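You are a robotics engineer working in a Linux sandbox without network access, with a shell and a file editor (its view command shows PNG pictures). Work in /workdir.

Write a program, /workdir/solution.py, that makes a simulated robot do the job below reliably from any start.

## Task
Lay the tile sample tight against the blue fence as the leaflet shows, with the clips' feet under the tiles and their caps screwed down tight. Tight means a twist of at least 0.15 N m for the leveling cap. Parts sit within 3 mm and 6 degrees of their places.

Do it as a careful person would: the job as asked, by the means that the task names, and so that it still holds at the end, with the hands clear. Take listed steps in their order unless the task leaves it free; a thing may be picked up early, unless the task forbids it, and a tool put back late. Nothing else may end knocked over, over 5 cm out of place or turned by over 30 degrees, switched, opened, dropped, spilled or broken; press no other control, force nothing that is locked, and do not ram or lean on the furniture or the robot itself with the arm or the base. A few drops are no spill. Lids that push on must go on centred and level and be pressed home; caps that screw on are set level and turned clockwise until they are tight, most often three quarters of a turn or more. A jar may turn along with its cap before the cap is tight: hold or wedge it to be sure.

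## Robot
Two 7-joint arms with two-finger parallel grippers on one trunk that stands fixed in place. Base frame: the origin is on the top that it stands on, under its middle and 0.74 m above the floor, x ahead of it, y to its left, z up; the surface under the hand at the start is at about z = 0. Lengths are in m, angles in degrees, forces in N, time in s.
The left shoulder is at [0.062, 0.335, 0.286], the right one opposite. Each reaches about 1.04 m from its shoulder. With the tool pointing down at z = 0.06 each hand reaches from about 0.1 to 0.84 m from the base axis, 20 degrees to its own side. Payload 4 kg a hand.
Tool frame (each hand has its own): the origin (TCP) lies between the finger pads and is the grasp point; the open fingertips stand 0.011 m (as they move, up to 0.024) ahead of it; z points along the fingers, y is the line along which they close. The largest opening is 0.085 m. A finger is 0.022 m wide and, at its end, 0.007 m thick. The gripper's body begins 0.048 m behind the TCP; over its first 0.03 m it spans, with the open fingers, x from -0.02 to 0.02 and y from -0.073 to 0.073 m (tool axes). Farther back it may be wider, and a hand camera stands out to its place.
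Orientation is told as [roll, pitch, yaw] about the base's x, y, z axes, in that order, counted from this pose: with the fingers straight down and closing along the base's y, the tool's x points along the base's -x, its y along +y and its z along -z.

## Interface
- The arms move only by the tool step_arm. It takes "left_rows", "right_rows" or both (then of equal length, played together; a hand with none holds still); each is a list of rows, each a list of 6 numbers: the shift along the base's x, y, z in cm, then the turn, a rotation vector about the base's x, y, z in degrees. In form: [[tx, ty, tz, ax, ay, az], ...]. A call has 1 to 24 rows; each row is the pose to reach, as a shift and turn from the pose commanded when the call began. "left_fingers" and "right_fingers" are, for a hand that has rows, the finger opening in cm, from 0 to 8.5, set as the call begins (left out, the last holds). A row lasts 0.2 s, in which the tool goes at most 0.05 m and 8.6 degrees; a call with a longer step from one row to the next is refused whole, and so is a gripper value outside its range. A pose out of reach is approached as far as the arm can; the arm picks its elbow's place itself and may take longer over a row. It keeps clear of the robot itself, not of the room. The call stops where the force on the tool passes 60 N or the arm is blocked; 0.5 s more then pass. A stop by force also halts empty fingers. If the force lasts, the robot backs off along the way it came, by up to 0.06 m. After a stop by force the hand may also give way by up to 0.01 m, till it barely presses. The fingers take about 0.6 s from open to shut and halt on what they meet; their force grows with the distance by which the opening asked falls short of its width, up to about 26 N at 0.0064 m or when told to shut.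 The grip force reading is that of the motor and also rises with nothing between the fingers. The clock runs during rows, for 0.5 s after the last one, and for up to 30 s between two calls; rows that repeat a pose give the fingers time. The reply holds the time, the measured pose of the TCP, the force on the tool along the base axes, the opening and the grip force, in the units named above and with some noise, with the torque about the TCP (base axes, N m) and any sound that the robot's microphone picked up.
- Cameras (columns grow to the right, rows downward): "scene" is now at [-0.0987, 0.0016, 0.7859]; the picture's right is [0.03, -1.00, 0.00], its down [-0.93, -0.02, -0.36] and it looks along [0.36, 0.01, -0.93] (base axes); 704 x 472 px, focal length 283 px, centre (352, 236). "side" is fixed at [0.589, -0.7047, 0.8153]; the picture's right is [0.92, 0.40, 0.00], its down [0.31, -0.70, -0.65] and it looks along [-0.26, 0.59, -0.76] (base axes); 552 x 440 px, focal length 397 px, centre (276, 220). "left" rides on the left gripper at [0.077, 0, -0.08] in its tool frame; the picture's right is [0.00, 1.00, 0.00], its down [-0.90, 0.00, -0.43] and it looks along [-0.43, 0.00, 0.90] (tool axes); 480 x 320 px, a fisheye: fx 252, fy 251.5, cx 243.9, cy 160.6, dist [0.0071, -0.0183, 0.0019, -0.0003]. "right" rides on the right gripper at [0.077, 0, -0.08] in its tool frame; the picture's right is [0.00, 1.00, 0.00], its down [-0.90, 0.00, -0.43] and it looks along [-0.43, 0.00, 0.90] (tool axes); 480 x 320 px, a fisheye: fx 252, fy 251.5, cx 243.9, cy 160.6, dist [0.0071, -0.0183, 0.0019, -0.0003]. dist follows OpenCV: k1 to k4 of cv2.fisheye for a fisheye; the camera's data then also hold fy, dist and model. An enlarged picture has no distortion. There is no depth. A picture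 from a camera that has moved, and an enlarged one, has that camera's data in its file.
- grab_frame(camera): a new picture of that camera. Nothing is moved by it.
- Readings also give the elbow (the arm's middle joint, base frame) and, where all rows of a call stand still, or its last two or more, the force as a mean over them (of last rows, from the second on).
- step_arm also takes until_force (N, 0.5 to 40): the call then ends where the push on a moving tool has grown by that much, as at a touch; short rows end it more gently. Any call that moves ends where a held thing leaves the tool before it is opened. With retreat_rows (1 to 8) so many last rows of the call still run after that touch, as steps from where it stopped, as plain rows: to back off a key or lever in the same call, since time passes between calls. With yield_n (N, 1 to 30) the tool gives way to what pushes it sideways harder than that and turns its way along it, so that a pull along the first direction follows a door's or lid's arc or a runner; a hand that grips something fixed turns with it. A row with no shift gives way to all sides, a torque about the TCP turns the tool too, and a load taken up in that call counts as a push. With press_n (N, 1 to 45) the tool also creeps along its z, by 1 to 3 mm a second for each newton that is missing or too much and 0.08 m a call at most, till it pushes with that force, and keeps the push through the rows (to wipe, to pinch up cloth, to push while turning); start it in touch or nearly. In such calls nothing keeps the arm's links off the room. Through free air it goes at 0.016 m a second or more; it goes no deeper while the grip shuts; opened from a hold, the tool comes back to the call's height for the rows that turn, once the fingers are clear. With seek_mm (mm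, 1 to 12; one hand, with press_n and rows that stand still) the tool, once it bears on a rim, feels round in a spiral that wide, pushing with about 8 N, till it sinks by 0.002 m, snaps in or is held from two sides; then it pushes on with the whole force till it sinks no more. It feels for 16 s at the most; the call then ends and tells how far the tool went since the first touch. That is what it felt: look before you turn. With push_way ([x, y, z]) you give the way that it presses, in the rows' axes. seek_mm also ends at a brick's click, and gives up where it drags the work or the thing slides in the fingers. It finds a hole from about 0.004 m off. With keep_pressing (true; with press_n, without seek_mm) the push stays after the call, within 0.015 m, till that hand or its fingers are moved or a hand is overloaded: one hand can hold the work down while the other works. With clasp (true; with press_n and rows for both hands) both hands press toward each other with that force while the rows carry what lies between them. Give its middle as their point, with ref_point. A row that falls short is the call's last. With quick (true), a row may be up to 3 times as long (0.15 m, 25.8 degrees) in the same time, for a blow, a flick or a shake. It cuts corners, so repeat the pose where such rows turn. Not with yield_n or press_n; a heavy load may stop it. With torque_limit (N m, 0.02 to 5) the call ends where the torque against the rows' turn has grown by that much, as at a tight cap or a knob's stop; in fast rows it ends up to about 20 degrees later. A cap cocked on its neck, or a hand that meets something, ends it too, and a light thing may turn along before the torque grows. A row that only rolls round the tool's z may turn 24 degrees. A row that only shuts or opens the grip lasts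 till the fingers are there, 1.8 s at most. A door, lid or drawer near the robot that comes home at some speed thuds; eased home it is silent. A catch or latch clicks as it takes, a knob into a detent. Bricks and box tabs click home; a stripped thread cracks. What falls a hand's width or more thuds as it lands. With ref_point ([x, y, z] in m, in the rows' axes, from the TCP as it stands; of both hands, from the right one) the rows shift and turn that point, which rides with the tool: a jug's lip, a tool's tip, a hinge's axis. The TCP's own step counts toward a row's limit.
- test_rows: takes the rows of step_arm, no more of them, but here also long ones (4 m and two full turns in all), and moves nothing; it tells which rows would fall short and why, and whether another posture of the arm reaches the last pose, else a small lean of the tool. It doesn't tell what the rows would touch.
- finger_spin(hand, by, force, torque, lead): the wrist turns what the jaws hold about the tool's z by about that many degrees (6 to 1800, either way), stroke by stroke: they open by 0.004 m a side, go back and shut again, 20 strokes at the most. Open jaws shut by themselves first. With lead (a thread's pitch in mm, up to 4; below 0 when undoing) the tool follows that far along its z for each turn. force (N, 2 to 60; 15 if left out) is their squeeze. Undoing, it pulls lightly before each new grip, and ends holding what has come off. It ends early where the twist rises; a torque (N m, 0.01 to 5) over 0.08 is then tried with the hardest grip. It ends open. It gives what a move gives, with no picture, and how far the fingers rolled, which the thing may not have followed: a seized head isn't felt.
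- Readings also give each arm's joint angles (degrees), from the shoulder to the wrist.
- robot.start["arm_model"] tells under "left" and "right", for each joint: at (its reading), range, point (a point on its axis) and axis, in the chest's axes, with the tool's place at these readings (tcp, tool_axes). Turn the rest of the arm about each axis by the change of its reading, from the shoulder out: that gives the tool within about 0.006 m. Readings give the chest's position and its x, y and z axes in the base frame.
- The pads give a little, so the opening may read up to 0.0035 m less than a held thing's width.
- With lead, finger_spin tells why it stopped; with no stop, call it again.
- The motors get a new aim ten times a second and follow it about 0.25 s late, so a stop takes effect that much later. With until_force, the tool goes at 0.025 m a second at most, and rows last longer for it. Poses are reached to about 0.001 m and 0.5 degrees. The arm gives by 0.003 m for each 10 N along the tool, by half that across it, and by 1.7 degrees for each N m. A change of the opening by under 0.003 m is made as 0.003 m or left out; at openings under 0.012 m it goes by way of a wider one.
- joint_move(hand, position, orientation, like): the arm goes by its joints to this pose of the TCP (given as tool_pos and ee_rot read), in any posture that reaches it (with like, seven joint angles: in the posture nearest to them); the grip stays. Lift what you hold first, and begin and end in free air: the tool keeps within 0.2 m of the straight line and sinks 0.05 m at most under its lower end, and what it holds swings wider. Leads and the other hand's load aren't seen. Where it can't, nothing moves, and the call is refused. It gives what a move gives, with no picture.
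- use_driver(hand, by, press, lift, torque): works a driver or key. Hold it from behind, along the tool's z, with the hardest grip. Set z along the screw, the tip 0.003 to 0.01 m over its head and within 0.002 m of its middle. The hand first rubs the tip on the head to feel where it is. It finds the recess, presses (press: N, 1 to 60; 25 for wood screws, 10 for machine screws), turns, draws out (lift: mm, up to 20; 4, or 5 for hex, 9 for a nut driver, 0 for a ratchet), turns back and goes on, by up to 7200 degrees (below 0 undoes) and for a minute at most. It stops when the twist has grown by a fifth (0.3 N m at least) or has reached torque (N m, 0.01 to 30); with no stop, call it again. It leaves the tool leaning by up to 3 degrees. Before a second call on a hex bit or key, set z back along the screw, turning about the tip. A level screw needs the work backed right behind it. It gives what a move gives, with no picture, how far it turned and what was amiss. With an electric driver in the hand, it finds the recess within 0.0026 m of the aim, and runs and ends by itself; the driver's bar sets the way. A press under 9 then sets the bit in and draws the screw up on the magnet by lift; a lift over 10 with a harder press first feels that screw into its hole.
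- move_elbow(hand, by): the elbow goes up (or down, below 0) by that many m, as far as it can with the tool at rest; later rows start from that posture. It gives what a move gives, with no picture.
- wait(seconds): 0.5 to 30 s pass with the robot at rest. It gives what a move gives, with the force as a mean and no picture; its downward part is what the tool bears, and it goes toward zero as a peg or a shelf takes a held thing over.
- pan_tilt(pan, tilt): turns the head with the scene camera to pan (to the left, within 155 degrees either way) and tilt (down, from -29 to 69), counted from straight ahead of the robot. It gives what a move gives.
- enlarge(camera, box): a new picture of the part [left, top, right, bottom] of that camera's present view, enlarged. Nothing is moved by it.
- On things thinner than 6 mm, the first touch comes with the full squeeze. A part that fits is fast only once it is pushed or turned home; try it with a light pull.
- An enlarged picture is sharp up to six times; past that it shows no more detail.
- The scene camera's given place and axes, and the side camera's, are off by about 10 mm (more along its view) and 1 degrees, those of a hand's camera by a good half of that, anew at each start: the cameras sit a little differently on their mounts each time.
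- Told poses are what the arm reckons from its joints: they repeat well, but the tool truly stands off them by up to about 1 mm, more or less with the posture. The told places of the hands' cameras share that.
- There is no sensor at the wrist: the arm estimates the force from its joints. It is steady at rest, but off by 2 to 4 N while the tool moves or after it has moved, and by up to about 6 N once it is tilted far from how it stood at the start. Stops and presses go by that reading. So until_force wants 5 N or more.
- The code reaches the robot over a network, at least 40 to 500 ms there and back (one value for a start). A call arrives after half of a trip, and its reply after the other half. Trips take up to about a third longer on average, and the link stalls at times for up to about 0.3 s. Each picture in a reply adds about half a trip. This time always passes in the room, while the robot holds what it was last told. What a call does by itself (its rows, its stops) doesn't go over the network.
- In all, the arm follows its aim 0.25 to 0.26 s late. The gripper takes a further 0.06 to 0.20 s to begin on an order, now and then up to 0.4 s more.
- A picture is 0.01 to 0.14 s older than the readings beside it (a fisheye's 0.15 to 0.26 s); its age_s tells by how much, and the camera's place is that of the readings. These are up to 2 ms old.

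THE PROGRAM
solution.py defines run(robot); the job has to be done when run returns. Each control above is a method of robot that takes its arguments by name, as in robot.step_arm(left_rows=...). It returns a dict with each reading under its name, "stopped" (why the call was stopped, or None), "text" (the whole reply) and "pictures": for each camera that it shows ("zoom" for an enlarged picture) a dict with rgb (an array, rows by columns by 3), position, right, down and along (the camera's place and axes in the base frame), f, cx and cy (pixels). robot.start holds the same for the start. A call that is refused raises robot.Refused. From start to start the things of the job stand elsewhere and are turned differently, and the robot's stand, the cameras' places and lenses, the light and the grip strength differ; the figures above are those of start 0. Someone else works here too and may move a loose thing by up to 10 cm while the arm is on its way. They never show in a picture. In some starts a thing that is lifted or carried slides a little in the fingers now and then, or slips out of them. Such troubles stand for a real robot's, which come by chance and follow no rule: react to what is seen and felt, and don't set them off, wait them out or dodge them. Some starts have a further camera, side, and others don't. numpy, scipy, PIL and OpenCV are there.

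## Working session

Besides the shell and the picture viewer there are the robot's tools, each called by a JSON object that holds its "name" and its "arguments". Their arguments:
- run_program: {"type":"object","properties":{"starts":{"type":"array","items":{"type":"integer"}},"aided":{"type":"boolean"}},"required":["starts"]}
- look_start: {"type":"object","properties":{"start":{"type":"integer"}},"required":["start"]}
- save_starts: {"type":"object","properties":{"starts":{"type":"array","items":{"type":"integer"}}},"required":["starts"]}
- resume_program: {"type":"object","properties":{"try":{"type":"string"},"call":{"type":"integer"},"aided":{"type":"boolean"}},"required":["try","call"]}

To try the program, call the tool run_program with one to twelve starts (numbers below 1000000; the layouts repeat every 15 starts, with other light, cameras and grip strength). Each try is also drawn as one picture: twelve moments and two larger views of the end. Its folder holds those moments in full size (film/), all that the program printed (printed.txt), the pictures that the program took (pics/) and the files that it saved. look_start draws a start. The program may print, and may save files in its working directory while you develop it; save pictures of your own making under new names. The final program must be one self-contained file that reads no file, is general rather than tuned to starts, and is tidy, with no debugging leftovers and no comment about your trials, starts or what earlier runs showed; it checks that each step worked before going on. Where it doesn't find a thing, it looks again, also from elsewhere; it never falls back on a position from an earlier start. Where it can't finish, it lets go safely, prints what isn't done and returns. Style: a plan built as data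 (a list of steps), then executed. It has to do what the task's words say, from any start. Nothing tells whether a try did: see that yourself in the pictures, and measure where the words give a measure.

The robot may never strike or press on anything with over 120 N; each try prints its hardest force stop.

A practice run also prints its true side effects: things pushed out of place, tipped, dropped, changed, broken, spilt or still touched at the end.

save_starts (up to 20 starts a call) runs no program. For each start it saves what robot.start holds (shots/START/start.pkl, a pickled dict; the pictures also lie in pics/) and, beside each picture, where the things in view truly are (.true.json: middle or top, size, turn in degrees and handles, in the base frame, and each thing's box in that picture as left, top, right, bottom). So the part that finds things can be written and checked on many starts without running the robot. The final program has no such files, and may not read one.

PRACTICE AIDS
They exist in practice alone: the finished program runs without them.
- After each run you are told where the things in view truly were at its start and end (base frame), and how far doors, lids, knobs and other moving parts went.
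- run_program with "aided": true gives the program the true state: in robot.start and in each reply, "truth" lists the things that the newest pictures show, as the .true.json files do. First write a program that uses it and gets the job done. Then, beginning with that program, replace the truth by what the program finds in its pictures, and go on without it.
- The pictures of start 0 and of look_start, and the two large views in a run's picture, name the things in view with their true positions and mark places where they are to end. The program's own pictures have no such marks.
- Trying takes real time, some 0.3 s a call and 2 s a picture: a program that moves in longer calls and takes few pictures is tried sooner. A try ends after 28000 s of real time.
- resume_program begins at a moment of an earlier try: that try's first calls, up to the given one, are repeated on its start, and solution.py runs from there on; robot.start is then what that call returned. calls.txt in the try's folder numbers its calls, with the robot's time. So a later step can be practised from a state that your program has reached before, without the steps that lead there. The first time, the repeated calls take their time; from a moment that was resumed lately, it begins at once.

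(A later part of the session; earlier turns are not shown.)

```bash
cd /workdir; cat src/30_room.py src/40_arm.py
```

```text
# ------------------------------------------------------------------------- reach and obstacles

SIDES = {"left": 1, "right": -1}
UPPER_ARM, FOREARM, HAND = 0.4208, 0.3143, 0.3095
ARM_RADIUS = 0.047
WIDE_OPEN = 0.070
CRUISE = 0.072          # a hand and its load travel no lower than this
HOVER = CRUISE + 0.012  # from here a hand looks at a part before taking it
ABOVE_ALL = 0.31        # nothing on or near the table is as tall


def shoulder(side):
    return np.array([0.06, 0.33 * SIDES[side], 0.286])


def parking_pose(side):
    x, y, _ = shoulder(side) + apply(turn(z=40 * SIDES[side]), [0.44, 0, 0])
    return flat(x, y, 0.34, -50 * SIDES[side]) @ DOWN


class Posture:
    """How an arm reaches each of several tool poses, with its elbow straight up."""

    def __init__(self, side, poses):
        poses = np.reshape(poses, (-1, 4, 4))
        self.wrists = poses[:, :3, 3] - HAND * poses[:, :3, 2]
        x, y, z = (self.wrists - shoulder(side)).T
        span = np.sqrt(x * x + y * y + z * z)

        def corner(a, b, opposite):
            return np.arccos(np.clip((a * a + b * b - opposite ** 2) / (2 * a * b), -1, 1))

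        swing = np.arctan2(y, x)
        pitch = np.arctan2(np.hypot(x, y), z) - corner(UPPER_ARM, span, FOREARM)
        bend = np.pi - corner(UPPER_ARM, FOREARM, span)
        upper = Rotation.from_euler("ZY", np.c_[swing, pitch])
        self.elbows = shoulder(side) + upper.apply([0, 0, UPPER_ARM])
        forearm = Rotation.from_euler("ZY", np.c_[swing, pitch + bend]).as_matrix()
        w = forearm.transpose(0, 2, 1) @ poses[:, :3, :3] * [-1, -1, 1]
        twist, nod = np.arctan2(w[:, 1, 2], w[:, 0, 2]), np.arccos(np.clip(w[:, 2, 2], -1, 1))
        roll = np.arctan2(w[:, 2, 1], -w[:, 2, 0])
        s = SIDES[side]
        self.joints = np.degrees(np.c_[-s * swing, pitch, 0 * pitch, bend, s * twist, nod, s * roll])
        swing, _, _, bend, twist, nod, roll = abs(self.joints).T
        self.possible = ((swing < 165) & (bend > 14) & (bend < 143.5) & (twist < 125)
                         & (nod > 5) & (nod < 110) & (roll < 168))
        near_limits = [(bend - 133) / 10, (38 - bend) / 15, (roll - 135) / 20, (20 - nod) / 15,
                       (twist - 80) / 40]
        self.strain = np.where(self.possible, (np.maximum(near_limits, 0) ** 2).sum(0), np.inf)

    def is_smooth(self):
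        """Whether the arm can go through the poses one after the other."""
        return self.possible.all() and abs(np.diff(self.joints[:, 6])).max(initial=0) < 60


def line(a, b, step=0.02):
    return np.linspace(a, b, int(np.linalg.norm(np.subtract(b, a)) / step) + 2)


def robot_bodies(side):
    """What of the robot itself is in this arm's way, as (points, distance to keep) pairs."""
    other = "left" if side == "right" else "right"
    parked = Posture(other, parking_pose(other))
    joints = [shoulder(other), parked.elbows[0], parked.wrists[0]]
    columns = [line(shoulder(s) * [1, 1, 0], shoulder(s) + [0, 0, 0.02], 0.015) for s in SIDES]
    return [(post(0.052, 0.0, 0.06, 0.012), 0.010),
            (filled((-0.115, 0.08), (-0.03, 0.03), (0.095, 0.115), 0.015), 0.012),
            (line([0, 0, 0.06], [0, 0, 0.10]), 0.045),
            (line([0, 0, 0.11], [-0.16, 0, 0.74]), 0.034),
            (np.vstack(columns), 0.060),
            (np.vstack([line(a, b) for a, b in zip(joints, joints[1:])]), 0.08),
            (line(parked.wrists[0], parking_pose(other)[:3, 3] + [0, 0, 0.06]), 0.12)]


def leaflet_cloud():
    up = spread(0, 1, 0.065)
    faces = [np.c_[foot + (-LEAFLET_LEAN - foot) * up, 0 * up, LEAFLET_HEIGHT * up]
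             for foot in (0.0, -0.07, -0.13, -LEAFLET_DEPTH)]
    return np.vstack([np.vstack(faces) + [0, y, 0] for y in spread(-0.21, 0.21, 0.02)])


def within(polygon, points):
    """How far each point lies inside a convex polygon; negative outside."""
    sides = np.roll(polygon, -1, 0) - polygon
    inward = sides[:, ::-1] * [-1, 1] / np.maximum(np.linalg.norm(sides, axis=1, keepdims=True), 1e-9)
    return ((np.asarray(points)[..., None, :2] - polygon) * inward).sum(-1).min(-1)


def box_distance(points, boxes):
    outside = np.maximum(np.maximum(boxes[:, 0] - points[:, None], points[:, None] - boxes[:, 1]), 0)
    return np.sqrt((outside ** 2).sum(-1).min(1))


@dataclass
class Load:
    """A part in a hand."""
    kind: Kind
    grip: np.ndarray        # the tool's pose in the part's frame
    width: float


def extremes(gap, load=None):
    """The corners of the hand and of what it holds, in the tool frame."""
    points = [corners(b) for b in hand_boxes(gap)]
    if load:
        points.append(apply(inv(load.grip), corners(load.kind.bounds)))
    return np.vstack(points)


def raised(pose, height, gap, load=None, way=UP):
    """The pose, shifted along `way` till the hand's lowest point is at this height."""
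    return shift(*way / way[2] * (height - apply(pose, extremes(gap, load))[:, 2].min())) @ pose


class Obstacles:
    """All that one arm has to keep clear of."""

    def __init__(self, side, board, leaflet, table, clouds):
        self.side, self.board, self.table = side, board, table
        tall = robot_bodies(side) + [(apply(leaflet, leaflet_cloud()), 0.018)]
        fences = np.vstack([filled(*f, (FENCE_TOP, FENCE_TOP), 0.007) for f in FENCES])
        clouds = [apply(board, fences), *clouds]
        groups = tall + [(cloud, 0.0025) for cloud in clouds]
        self.from_above = cKDTree(np.vstack(clouds)[:, :2])
        self.points = np.vstack([points for points, _ in groups])
        self.margins = np.concatenate([np.full(len(points), margin) for points, margin in groups])
        self.tree = cKDTree(self.points)
        self.tall = np.arange(len(self.points)) < sum(len(points) for points, _ in tall)
        own_column = np.linalg.norm(self.points[:, :2] - shoulder(side)[:2], axis=1) < 0.001
        self.tall &= ~own_column

    def over_ground(self, points):
        """Whether the points are above the bed and the table, and high up where the table ends."""
        x, y, _ = apply(inv(self.board), points).T
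        over_bed = (abs(x - np.mean(BED[0])) < np.ptp(BED[0]) / 2 + 0.005) \
            & (abs(y - np.mean(BED[1])) < np.ptp(BED[1]) / 2 + 0.005)
        ground = np.where(within(self.table, points) < -0.09, 0.28, RIB_TOP * over_bed)
        return (points[:, 2] > ground + 0.0005).all()

    def room(self, poses, gap, load=None, wanted=0.0):
        """The least spare distance of the arm to any obstacle; the search ends below `wanted`."""
        boxes, outermost = hand_boxes(gap), extremes(gap)
        posture = Posture(self.side, poses)
        least = 0.05
        for pose, wrist, elbow in zip(np.reshape(poses, (-1, 4, 4)), posture.wrists, posture.elbows):
            if not self.over_ground(np.vstack([apply(pose, outermost), wrist - [0, 0, ARM_RADIUS]])):
                return -1.0
            near = self.tree.query_ball_point(apply(pose, [0, 0, -0.06]), 0.24)
            local = apply(inv(pose), self.points[near])
            spare = [box_distance(local, boxes) - self.margins[near]]
            if load:
                spare.append(box_distance(apply(load.grip, local), load.kind.bounds[None]) - self.margins[near])
            for a, b in ((apply(pose, [0, 0, -0.19]), wrist), (wrist, elbow)):
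                offsets = self.points[self.tall] - a
                along = np.clip(offsets @ (b - a) / ((b - a) @ (b - a)), 0, 1)
                distance = np.linalg.norm(offsets - along[:, None] * (b - a), axis=1)
                spare.append(distance - self.margins[self.tall] - ARM_RADIUS)
            least = min(least, np.concatenate(spare).min())
            if least < wanted:
                break
        return least

    def hazard(self, path, load):
        """A measure of the harm that the load could do or take if it fell on this path."""
        clouds = np.array([apply(pose @ inv(load.grip), load.kind.cloud) for pose in path])
        over_things = self.from_above.query(clouds[..., :2])[0].min(1) < 0.02
        to_edge = within(self.table, clouds.mean(1))
        return (1 + 3 * over_things + 10 * ramp(-to_edge, -0.12, -0.04) + 60 * (clouds[..., 2].min(1) - CRUISE)).sum()

    def can_descend(self, pose, gap, way=UP):
        """Whether the hand can come down to this pose, and leave it, along `way`."""
        path = [pose] + straight(pose, raised(pose, HOVER, gap, way=way), 0.012)
        return Posture(self.side, path).possible.all() and self.room(path, gap) >= 0


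# ---------------------------------------------------------------------------------------- paths

def straight(start, goal, step=0.04, angle=7.5, least=1):
    """Evenly spaced poses after `start`, up to `goal`."""
    way, about = goal[:3, 3] - start[:3, 3], turn_vector(goal @ inv(start))
    n = int(max(least, np.ceil(np.linalg.norm(way) / step), np.ceil(np.linalg.norm(about) / angle)))
    return [placed(turn(*about * i / n) @ start, start[:3, 3] + way * i / n) for i in range(1, n + 1)]


def polar(side, pose):
    """A tool pose as seen from the shoulder: the wrist's bearing and distance, the tool's height,
    its lean (two numbers) and its roll."""
    x, y, _ = apply(pose, [0, 0, -HAND]) - shoulder(side)
    bearing = np.degrees(np.arctan2(y, x))
    local = turn(z=-bearing) @ pose @ DOWN
    tip = tipping(local)
    return np.array([bearing, np.hypot(x, y), pose[2, 3], tip[0], tip[1], heading(turn(*-tip) @ local)])


def sweep(side, start, goal, turns, bulge, height, outermost):
    """A path round the shoulder that keeps the hand's outermost points above `height`."""
    a, b = polar(side, start), polar(side, goal)
    b[5] = a[5] + wrap(b[5] - a[5]) + 360 * turns
    share = np.linspace(0, 1, 240)
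    bearing, radius, z, tip_x, tip_y, roll = (a + share[:, None] * (b - a)).T
    radius = np.maximum(radius + bulge * np.sin(np.pi * share), min(a[1], b[1], 0.255))
    swing = Rotation.from_rotvec(np.outer(bearing, [0, 0, 1]), degrees=True)
    rotations = (swing * Rotation.from_rotvec(np.c_[tip_x, tip_y, 0 * z], degrees=True)
                 * Rotation.from_rotvec(np.outer(roll, [0, 0, 1]), degrees=True))
    poses = np.tile(np.eye(4), (len(z), 1, 1))
    poses[:, :3, :3] = rotations.as_matrix() @ DOWN[:3, :3]
    z = np.maximum(z, height - (poses[:, 2, :3] @ outermost.T).min(1))
    stretch = max(0.70, *(np.linalg.norm(apply(pose, [0, 0, -HAND]) - shoulder(side)) for pose in (start, goal)))
    radius = np.minimum(radius, np.sqrt(stretch ** 2 - (z - HAND * poses[:, 2, 2] - shoulder(side)[2]) ** 2))
    poses[:, :3, 3] = shoulder(side) + swing.apply(np.outer(radius, [1, 0, 0])) + HAND * poses[:, :3, 2]
    poses[:, 2, 3] = z
    effort = np.maximum(np.linalg.norm(np.diff(poses[:, :3, 3], axis=0), axis=1) / 0.04,
                        np.degrees((rotations[1:] * rotations[:-1].inv()).magnitude()) / 7.0)
    done = np.r_[0, np.cumsum(effort + 1e-9)]
    rows = np.searchsorted(done, np.linspace(0, done[-1], int(done[-1]) + 2)[1:-1])
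    return [poses[0], *poses[rows], poses[-1]]


def legs(start, goal):
    """A straight stretch of a path with a pause at either end, so that no corner is cut."""
    return [start, *straight(start, goal), goal] if np.linalg.norm((goal - start)[:3, 3]) > 0.002 else []


def routes(obstacles, start, goal, gap, load):
    """Yields free paths from one pose to another, the plainest first: up, across and down."""
    side, outermost = obstacles.side, extremes(gap, load)

    def aloft(pose):
        return max(pose, raised(pose, CRUISE, gap, load), key=lambda p: p[2, 3])

    def is_safe(path):
        """A load is carried low and over the table."""
        points = np.array(path)[:, :3, 3]
        return not load or (within(obstacles.table, points).min() > inset and points[:, 2].max() < 0.21)

    def link(a, b, turns, bulge=0.0, height=CRUISE):
        across = sweep(side, a, b, turns, bulge, height, outermost)
        path = legs(a, across[0]) + across[1:] + legs(across[-1], b)
        free = (Posture(side, path[min(2, len(path) - 1):]).is_smooth() and is_safe(path)
                and obstacles.room(path, gap, load, wanted) >= wanted)
        return path if free else None

    def any_link(a, b):
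        return link(a, b, 0) or link(a, b, 1) or link(a, b, -1)

    first, last = aloft(start), aloft(goal)
    up, down = legs(start, first), legs(last, goal)
    wanted = min(0.010, obstacles.room([first, last], gap, load, -1.0) - 0.002)
    inset = min(0.07, *within(obstacles.table, [first[:3, 3], last[:3, 3]])) - 0.015
    detours = sorted(itertools.product((0, 1, -1), (0, -0.07, 0.07, -0.15, 0.15), (CRUISE, 0.14, 0.21)),
                     key=lambda d: 0.02 * abs(d[0]) + 0.6 * abs(d[1]) + d[2])
    paths = filter(None, (link(first, last, *detour) for detour in detours))
    for path in sorted(paths, key=lambda p: obstacles.hazard(p, load)) if load else paths:
        yield up + path + down

    # In a tight spot, grow trees of free paths out from both ends till they meet.
    random = np.random.default_rng(0)
    heads, tails = [(first, up)], [(last, down)]
    for i in range(400):
        tree = (heads, tails)[i % 2]
        pose, known = tree[random.integers(len(tree))]
        stop = aloft(placed(turn(z=random.normal(0, 35)) @ pose, pose[:3, 3] + random.normal(0, 0.07, 3)))
        if Posture(side, stop).strain[0] > 2 or obstacles.room([stop], gap, load) < wanted:
            continue
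        path = any_link(pose, stop) if tree is heads else any_link(stop, pose)
        if path:
            tree.append((stop, known + path + [stop] if tree is heads else [stop] + path + known))
            pairs = [(tree[-1], tail) for tail in tails] if tree is heads else [(head, tree[-1]) for head in heads]
            for (a, before), (b, after) in sorted(pairs, key=lambda pair: apart(pair[0][0], pair[1][0]))[:3]:
                path = any_link(a, b)
                if path:
                    yield before + path + after

# ----------------------------------------------------------------------------------------- arms

class Setback(Exception):
    """Something went otherwise than planned; the step can be tried again."""


class Askew(Setback):
    """The part has slid in the hand."""


class Arm:
    """One arm with its hand and camera."""

    def __init__(self, robot, side):
        self.robot, self.side = robot, side
        self.note(robot.start)
        self.aim = self.pose                    # the pose last commanded
        self.lens = robot.start["pictures"][side]
        self.camera = inv(self.pose) @ View.told_pose(self.lens)
        self.mount = np.eye(4)                  # the camera's error of mounting
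        self.table_colour = USUAL_TABLE_COLOUR
        self.board = None                       # the board's pose as this arm reckons it
        self.load = None
        self.dropped = None                     # a part that slipped out, about where it did
        self.parked = False
        self.way_out = UP                       # how the hand leaves the spot where it is

    def note(self, reply):
        pose = shift(*reply[self.side + "_tool_pos"])
        pose[:3, :3] = Rotation.from_euler("xyz", reply[self.side + "_ee_rot"], degrees=True).as_matrix()
        self.pose = pose @ DOWN
        self.time = reply["time_s"]
        self.gap = reply[self.side + "_finger_gap"]
        self.twist = reply[self.side + "_torque"][2]
        self.joints = np.array(reply[self.side + "_joint angles"])
        self.elbow = np.array(reply[self.side + "_elbow"])

    def held(self):
        return Part(self.load.kind, self.pose @ inv(self.load.grip))

    def rows(self, poses, base):
        rows, last = [], np.zeros(3)
        for pose in poses:
            about = turn_vector(pose @ inv(base))
            other_way = about * (1 - 360 / max(np.linalg.norm(about), 1e-9))
            last = min(about, other_way, key=lambda v: np.linalg.norm(v - last))
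            rows.append(np.r_[100 * (pose - base)[:3, 3], last].round(4).tolist())
        return {self.side + "_rows": rows}

    def play(self, poses, base, gap=None, **options):
        """Goes through the poses, taking `base` for the present one. True if a limit in the options ends it."""
        if gap is not None:
            options[self.side + "_fingers"] = round(100 * gap, 2)
        self.parked = False
        for first in range(0, len(poses), 24):
            reply = self.robot.step_arm(**self.rows(poses[first:first + 24], base), **options)
            self.note(reply)
            base = self.aim = poses[first:first + 24][-1]
            stopped = reply["stopped"] or ""
            if stopped or "press_n" in options:
                self.aim = self.pose
            if self.load and ("left the tool" in stopped or self.gap < 0.7 * self.load.width):
                self.dropped, self.load = self.held(), None
                raise Setback(f"the {self.dropped.kind.name} slipped out of the fingers")
            if "asked" in stopped:
                return True
            if stopped:
                raise Setback(f"the {self.side} arm {stopped}")
        return False

    def follow(self, path, gap=None):
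        """Moves through free air and comes to rest."""
        # The joints stick a little, so only half of a small gap between aim and pose is to be trusted.
        near = np.linalg.norm((self.aim - self.pose)[:3, 3]) < 0.0015
        halfway = straight(self.pose, self.aim, angle=180, least=2)[0]
        self.play(path + path[-1:], halfway if near else self.pose, gap)
        miss = inv(path[-1]) @ self.pose
        if np.linalg.norm(miss[:3, 3]) > 0.004 or np.linalg.norm(turn_vector(miss)) > 2.5:
            self.aim = self.pose
            raise Setback(f"the {self.side} arm fell short of its pose")

    def glide(self, goal, gap=None, step=0.03):
        self.follow(straight(self.pose, goal, step), gap)

    def settle(self, goal):
        """Moves to a pose close by, and once more if it misses it by much."""
        self.glide(goal, step=0.015)
        if apart(self.pose, goal) > 0.0008:
            self.glide(goal)

    def bear(self, way, step=0.002, **options):
        """Shifts the tool from its commanded pose, as it must while it touches something."""
        return self.play(straight(self.aim, shift(*way) @ self.aim, step), self.aim, **options)

    def lower(self, depth, force=6.0):
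        """Sinks by `depth`, against its way out, or till it meets something. Returns how far it stopped short."""
        bottom, way = self.pose[2, 3] - depth, self.way_out / self.way_out[2]
        for _ in range(4):
            before = self.pose[2, 3]
            if not self.bear(way * (bottom - before), 0.004, until_force=force):
                break
            if before - self.pose[2, 3] < 0.0015 or self.pose[2, 3] - bottom < 0.0025:
                break
            self.bear(way * 0.0008)       # the force reading wanders, so a touch has to repeat
        return self.pose[2, 3] - bottom

    def fingers(self, gap):
        self.play([self.aim], self.aim, gap)

    def wait_till(self, time):
        while time - self.time > 0.6:
            self.note(self.robot.wait(seconds=min(30.0, time - self.time)))

    def release(self, gap):
        self.load = None
        self.fingers(gap)

    def rise(self, height=CRUISE):
        goal = raised(self.pose, height, self.gap, self.load, self.way_out)
        if goal[2, 3] > self.pose[2, 3] + 0.001:
            self.glide(goal, step=0.02)
        self.way_out = UP

    def can_follow(self, path):
        picked = np.unique(np.linspace(0, len(path) - 1, 24).round().astype(int))
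        reply = self.robot.test_rows(**self.rows([path[i] for i in picked], self.pose))
        return "every row is in reach" in reply["text"]

    def mend_posture(self):
        """Brings the elbow back up if it has wandered aside."""
        if Posture(self.side, self.pose).elbows[0, 2] - self.elbow[2] > 0.02:
            self.note(self.robot.move_elbow(hand=self.side, by=0.2))
            self.aim = self.pose

    def is_twisted(self):
        """Whether the joints hold the tool in another way than the paths are planned for."""
        return abs(self.joints[2]) > 95 or abs(self.joints[4]) > 150 or self.joints[5] < -15 or self.joints[1] < -8

    def withdraw(self, goal):
        """Goes to a pose high above everything, and gets the joints as the paths are planned for."""
        self.rise(ABOVE_ALL)
        paths = [sweep(self.side, self.pose, goal, turns, 0, ABOVE_ALL, extremes(self.gap)) for turns in (0, 1, -1)]
        for path in [] if self.is_twisted() else paths:
            posture = Posture(self.side, path[min(4, len(path) - 1):])
            if posture.is_smooth() and abs(posture.joints[0, 6] - self.joints[6]) < 100 and self.can_follow(path):
                return self.follow(path)
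        self.rise(ABOVE_ALL + 0.09)
        high = shift(z=0.08) @ goal
        angles = Rotation.from_matrix((high @ DOWN)[:3, :3]).as_euler("xyz", degrees=True)
        self.note(self.robot.joint_move(hand=self.side, position=high[:3, 3].tolist(), orientation=angles.tolist(),
                                        like=Posture(self.side, high).joints[0].tolist()))
        self.aim = self.pose
        self.glide(goal)

    def picture(self, around=None, half=None):
        """A picture of the hand's camera: plain, or enlarged to `half` pixels round a point."""
        def as_view(picture):
            return View(picture, self.pose, self.pose @ self.camera, self.time).correct(self.mount)

        if half is None:
            reply = self.robot.grab_frame(camera=self.side)
        else:
            reply = self.robot.enlarge(camera=self.side, box=as_view(self.lens).frame(around, half))
        self.time = reply.get("time_s", self.time)
        view = as_view(reply["pictures"][self.side if half is None else "zoom"])
        view.set_table_colour(self.table_colour)
        return view.hide([apply(self.pose, corners(b)) for b in hand_boxes(self.gap)[:BOXES_IN_SIGHT]])

    def close_view(self, part):
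        """A picture that shows a part near the fingers as large as it can."""
        if part.kind is GREEN:
            return self.picture()
        return self.picture(part.middle, 240 if part.kind is CREAM else 105)
```

```bash
cd /workdir; cat src/50_bench.py
```

```text
# ---------------------------------------------------------------------------- the robot's bench

# A point of the board to look at, the tool's height and the angle of the last joint.
CALIBRATION_VIEWS = [*(((0.05, 0.08, 0), 0.22, roll) for roll in (-110, 0, 110)),
                     ((-0.01, 0.245, 0), 0.095, 110), ((0.014, 0.008, 0), 0.095, 110),
                     ((0.014, 0.008, 0), 0.095, -50), ((0.1775, -0.01, 0), 0.095, -110)]


def on_board(board, points, margin=0.0):
    """Whether any of the points is over the bed."""
    low, high = np.transpose(BED)
    points = apply(inv(board), points)[..., :2]
    return ((points > low - margin) & (points < high + margin)).all(-1).any()


def offsets(place, pose):
    """How far each corner of a part in this pose is out from its place, along x and along y."""
    ends = corners(place.kind.bounds) * place.kind.is_tile
    return (apply(aligned(pose, 180), ends) - apply(place.pose, ends))[:, :2]


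def as_laid(place, pose):
    """The pose set level, if a part in it only needs pushing or screwing to be at this place; else None."""
    kind, middle = place.kind, apply(pose, place.kind.middle)
    z = middle[2] - kind.middle[2]
    level = flat(*middle[:2], z if kind is CAP else place.z, wrap(heading(pose), kind.period))
    low, high = offsets(place, level).min(0), offsets(place, level).max(0)
    if kind is CAP:
        fits = np.hypot(*high) < 0.004 and z < THREAD_START + 0.004
    elif kind is CLIP:
        fits = -0.003 < high[0] < 0.035 and abs(high[1]) < 0.003 and abs(z - place.z) < 0.002
    else:
        fits = low.min() > -0.0025 and high[0] < 0.07 and high[1] < 0.15 and abs(z - place.z) < 0.0022
    return level if fits and abs(heading(level)) < (12 if kind is CLIP else 25) and pose[2, 2] > 0.99 else None


class Bench:
    """What the robot knows of its table, and how it looks at it and gets about over it."""

    def __init__(self, robot):
        self.robot = robot
        self.arms = [Arm(robot, side) for side in SIDES]
        self.board = None
        self.leaflet = self.table = None        # in the board's frame
        self.loose = []                         # the parts that are yet to be laid
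        self.laid = {}                          # place -> its part's pose in the board's frame
        self.missing = []                       # parts to look for, in the poses last known

    def parts(self, board):
        return self.loose + [Part(place.kind, board @ pose) for place, pose in self.laid.items()]

    def count(self, kind):
        return sum(part.kind is kind for part in self.parts(self.board))

    def next_place(self, kind):
        return min((place for place in PLACES if place.kind is kind), key=lambda place: place in self.laid)

    def lose(self, thing, complaint):
        """Gives up what is known of a loose part, or of the part at a place. Returns the setback to raise."""
        if thing in self.laid:
            thing = Part(thing.kind, self.board @ self.laid.pop(thing))
        self.loose = [part for part in self.loose if part is not thing]
        self.missing.append(thing)
        return Setback(f"the {thing.kind.name} {complaint}")

    # Getting about

    def outline_of_table(self):
        return apply(self.board, self.table)[:, :2]

    def obstacles(self, arm, without=()):
        board = self.board if arm.board is None else arm.board
        clouds = [part.cloud for part in self.loose if part not in without]
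        clouds += [apply(board @ pose, place.kind.cloud) for place, pose in self.laid.items() if place not in without]
        return Obstacles(arm.side, board, board @ self.leaflet, self.outline_of_table(), clouds)

    def effort(self, arm, poses):
        """A measure of how far and how awkward each pose is for this arm."""
        poses = np.reshape(poses, (-1, 4, 4))
        posture = Posture(arm.side, poses)
        swap = any(not other.parked for other in self.arms if other is not arm)
        across = np.maximum(0, -SIDES[arm.side] * poses[:, 1, 3] - 0.08)
        return (posture.strain + np.linalg.norm(poses[:, :3, 3] - arm.pose[:3, 3], axis=1)
                + abs(posture.joints[:, 6] - arm.joints[6]) / 400 + 0.5 * swap + 5 * across)

    def by_ease(self, options):
        """Sorts (drawback, arm, pose, ...) options, drops those out of reach, and leaves off the drawback."""
        costs = np.array([option[0] for option in options], float)
        for arm in self.arms:
            own = [i for i, option in enumerate(options) if option[1] is arm]
            if own:
                costs[own] += self.effort(arm, [options[i][2] for i in own])
        return [options[i][1:] for i in np.argsort(costs)[:np.isfinite(costs).sum()]]

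    def route(self, arm, goal, gap):
        """A free path that the arm can follow, or None."""
        arm.mend_posture()
        paths = routes(self.obstacles(arm), arm.pose, goal, gap, arm.load)
        return next(filter(arm.can_follow, itertools.islice(paths, 6)), None)

    def travel(self, arm, goal, gap=None):
        """Takes a hand to a pose through free air, with the other one out of the way."""
        for other in self.arms:
            if other is not arm:
                self.park(other)
        if gap is not None and abs(gap - arm.gap) > 0.003:
            arm.rise()
        path = self.route(arm, goal, max(arm.gap, gap or 0))
        if path is None and not arm.parked and not arm.load:
            self.park(arm)
            path = self.route(arm, goal, max(arm.gap, gap or 0))
        if path is None:
            raise Setback(f"the {arm.side} hand has no free way")
        arm.follow(path, gap)

    def park(self, arm):
        """Takes a hand out of the way of the other one and of the head's view."""
        if not arm.parked:
            goal = parking_pose(arm.side)
            path = self.route(arm, goal, arm.gap) if self.leaflet is not None else None
            if path:
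                arm.follow(path)
            else:
                arm.withdraw(goal)
            if arm.is_twisted():
                arm.withdraw(goal)
            arm.mend_posture()
            arm.parked = True

    # Looking

    def view_point(self, point, height, arms=None, yaws=range(0, 360, 20), roll=None, unlike=()):
        """Brings a hand's camera to where it has a good view of the point. Returns the arm."""
        options = []
        for arm in arms or self.arms:
            stands = list(itertools.product(yaws, (0.2, 0.45, -0.1), (0, 0.4, -0.4, 0.8, -0.8), (1, 1.5)))
            poses = [flat(*point[:2], height * up, yaw) @ shift(back * height, aside * height) @ DOWN
                     for yaw, back, aside, up in stands]
            _, back, aside, up = np.transpose(stands)
            drawbacks = 2 * abs(back - 0.2) + 2 * abs(aside) + up
            if roll is not None:
                drawbacks += abs(Posture(arm.side, poses).joints[:, 6] - roll) / 60
            for view in unlike:
                distances = np.linalg.norm((poses @ arm.camera)[:, :2, 3] - view.origin[:2], axis=1)
                drawbacks += 4 * ramp(-distances, -0.16, 0.0)
            options += [(drawback, arm, pose) for drawback, pose in zip(drawbacks, poses)]
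        obstacles = functools.cache(self.obstacles)
        for arm, pose in self.by_ease(options):
            if obstacles(arm).room([pose], WIDE_OPEN) > 0.012:
                self.travel(arm, pose, WIDE_OPEN)
                return arm
        raise Setback("no hand can look there")

    def overview(self, pan=0):
        """A picture of the whole table from the head, set right by the board's screws."""
        for arm in self.arms:
            self.park(arm)
        self.robot.pan_tilt(pan=pan, tilt=68)
        view = View(self.robot.grab_frame(camera="scene")["pictures"]["scene"], np.eye(4))
        known = any(arm.board is not None for arm in self.arms)
        board = self.board if known else find_board(view)
        if board is None:
            raise Setback("the blue fence is not in sight")
        middle = apply(board, BOARD_MIDDLE)
        frame = view.frame(middle, 0.24 * view.focal[0] / np.linalg.norm(middle - view.origin))
        close = View(self.robot.enlarge(camera="scene", box=frame)["pictures"]["zoom"], np.eye(4))
        close.set_table_colour(view.set_table_colour(table_colour([view], board)))
        screws = find_screws(close, board)
        if len(screws) < 3:
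            raise Setback("the screws of the fence are not in sight")
        mount, self.board, _ = solve_mount([(close, screws)], board, view.origin, known)
        view.correct(mount)
        hull = find_table(view, self.board)
        self.table = apply(inv(self.board), np.c_[hull, np.zeros(len(hull))])
        self.leaflet = inv(self.board) @ find_leaflet(view, self.board)
        return view

    def calibrate(self, arm):
        """Learns how a hand's camera truly sits, and where the board is, from views of the screws."""
        board, views = self.board, []
        for spot, height, roll in CALIBRATION_VIEWS:
            self.view_point(apply(board, spot), height, [arm], roll=roll)
            views.append(arm.picture())
            if height > 0.15:
                arm.table_colour = table_colour(views, board)
            for view in views:
                view.set_table_colour(arm.table_colour)
            sightings = [(view, find_screws(view, board)) for view in views]
            if sum(len(found) for _, found in sightings) >= 6:
                arm.mount, board, miss = solve_mount(sightings, self.board, arm.camera[:3, 3])
        if sum(bool(found) for _, found in sightings) < len(views) - 2 or miss > 0.001:
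            raise Setback(f"the {arm.side} camera doesn't show the fence's screws well")
        self.board = arm.board = board

    def note_parts(self, view, middle, half):
        """Brings the list of standing parts up to date with a picture. Returns those that it shows."""
        view.hide([apply(self.board @ self.leaflet, LEAFLET_HULL)], grow=3)
        standing = [part for part in self.loose if part.stands]
        view = view.without(part for part in self.loose if not part.stands)
        seen = []
        for found in find_parts(view, middle, half, standing):
            if on_board(self.board, found.cloud, -0.008) or within(self.outline_of_table(), found.middle) < 0:
                continue
            same = [part for part in standing if part.kind is found.kind and part not in seen
                    and apart(part.pose, found.pose) < 0.9 * min(part.kind.size[:2])]
            part = min(same, key=lambda p: apart(p.pose, found.pose), default=found)
            part.pose = aligned(found.pose, part.kind.period, heading(part.pose))
            seen.append(part)
        self.loose = seen + [part for part in self.loose if part not in seen and not is_gone(view, part)]
        return seen

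    def look(self, arm, part):
        """Looks at the parts round a standing one. Returns those that show."""
        view = arm.picture(part.middle, 240) if part.kind is CREAM else arm.picture()
        return self.note_parts(view, part.middle, 0.2)

    def strange_spots(self, view, kind):
        """Where a picture shows a kind's colour that none of the known parts accounts for, the largest first."""
        view = view.without(part for part in self.parts(self.board) if part.kind is kind)
        spots = sorted(colour_spots(view, kind, 0.020), key=lambda spot: -spot[1])
        return [point for point, area in spots if 0.15 < area / np.prod(kind.size[:2]) < 4
                and within(self.outline_of_table(), point) > 0]

    def study(self, arm, kind, point):
        """A picture of a spot, without the things that could be taken for a part of this kind there."""
        view = arm.picture() if kind.is_tile else arm.picture(point, 105)
        view.hide([apply(self.board @ self.leaflet, LEAFLET_HULL)])
        return view.without(part for part in self.parts(arm.board) if part.kind is kind or not part.kind.is_tile)

    def note_drifting(self, arm, view, kind, point):
        """Notes a clip or cap that lies on its side in this picture and is still on the move. True if there is one."""
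        first = find_lying(view, kind, point)
        before = Part(kind, first.pose)
        if first.agreement < 0.55 or colour_share(view, before) < 0.8 or on_board(self.board, before.cloud, -0.004):
            return False
        arm.wait_till(view.time + 3.0)
        later = self.study(arm, kind, point)
        after = Part(kind, fit([later], kind, first.pose, doubt=0.010).pose)
        way = after.middle - before.middle
        if np.linalg.norm(way) > 0.0012:
            self.loose.append(Part(kind, after.pose, way / (later.time - view.time), later.time))
        return np.linalg.norm(way) > 0.0012

    def examine(self, kind, point):
        """Looks at a spot from three sides, and notes the part that lies there, however it does."""
        arms, views = self.arms, []
        for _ in range(3):
            arms = [self.view_point(point, 0.14 if kind.is_tile else 0.11, arms, unlike=views)]
            views.append(self.study(arms[0], kind, point))
            if len(views) == 1 and not kind.is_tile and self.note_drifting(arms[0], views[0], kind, point):
                return
        result = locate(views, kind, point)
        if result.agreement < 0.55 or result.in_sight < 0.25:
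            return
        free = [place for place in PLACES if place not in self.laid]
        for place in (p for p in free if p.kind is kind and (p is free[0] or kind is CAP)):
            pose = as_laid(place, inv(arms[0].board) @ result.pose)
            if pose is not None:
                self.laid[place] = pose
                return
        part = Part(kind, result.pose)
        if part.pose[2, 2] > 0.99 and part.middle[2] < kind.middle[2] + 0.0025:
            part.pose = fit(views, kind, flat(*part.middle[:2], 0, heading(part.pose)), doubt=0.003).pose
        self.loose.append(part)

    def take_stock(self, point):
        """Finds out anew how the parts round a point lie."""
        def in_plain_sight(part):
            return (np.linalg.norm(part.middle - point) < 0.12
                    and view.read(view.clear, view.project(part.cloud)).mean() > 0.8)

        view = self.view_point(point, 0.19).picture()
        known = list(self.loose)
        seen = self.note_parts(view, point, 0.25)
        self.loose = [part for part in self.loose if part in known and (part in seen or not in_plain_sight(part))]
        for kind in KINDS:
            for spot in self.strange_spots(view, kind):
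                if (np.linalg.norm(spot - point) < 0.22 and (self.count(kind) < NEEDED[kind] or not kind.is_tile)
                        and any(np.linalg.norm(spot - s) < 0.01 for s in self.strange_spots(view, kind))):
                    self.examine(kind, spot)

    def search(self, kind, wanted):
        """Looks till so many parts of a kind are known: from the head, then with the hands where the
        head sees that colour and where it sees least."""
        middle, patch = apply(self.board, BOARD_MIDDLE), filled((-0.07, 0.07), (-0.07, 0.07), (0, 0), 0.02)
        grid = [spot for spot in middle * [1, 1, 0] + filled((-0.6, 0.6), (-0.6, 0.6), (0, 0), 0.15)
                if within(self.outline_of_table(), spot) > 0.02 and apply(inv(self.board @ self.leaflet), spot)[0] > 0]
        for blind_spots in (3, len(grid), 0):
            view = self.overview()
            self.note_parts(view, middle, 0.7)
            grid.sort(key=lambda spot: view.read(view.likeness("table"), view.project(spot + patch)).mean())
            for spot in self.strange_spots(view, kind)[:4] + grid[:blind_spots]:
                if self.count(kind) < wanted:
                    with contextlib.suppress(Setback):
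                        self.take_stock(spot)
            if self.count(kind) >= wanted:
                return
        raise Trouble(f"no {kind.name} is to be found where a hand can take it")

    def find_missing(self):
        while self.missing:
            part = self.missing[-1]
            with contextlib.suppress(Setback):
                self.take_stock(part.middle * [1, 1, 0])
            if self.count(part.kind) < NEEDED[part.kind]:
                self.search(part.kind, NEEDED[part.kind])
            self.missing.pop()

    def hide_laid(self, view, arm, kinds):
        """Leaves the laid clips' stems or the laid caps out of a picture's measurements."""
        view.hide([apply(arm.board @ pose, np.vstack(place.kind.pieces[-1 - (place.kind is CAP):])[::3])
                   for place, pose in self.laid.items() if place.kind in kinds], grow=4)

    def measure(self, place, view, arm, model=None, freedoms=ON_A_LEVEL):
        """Updates a laid part's pose from a picture. False if it doesn't show there."""
        model = model or place.kind
        result = fit([view], model, arm.board @ self.laid[place], freedoms, doubt=0.005)
        if result.good:
            self.laid[place] = inv(arm.board) @ result.pose
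        return result.good
```

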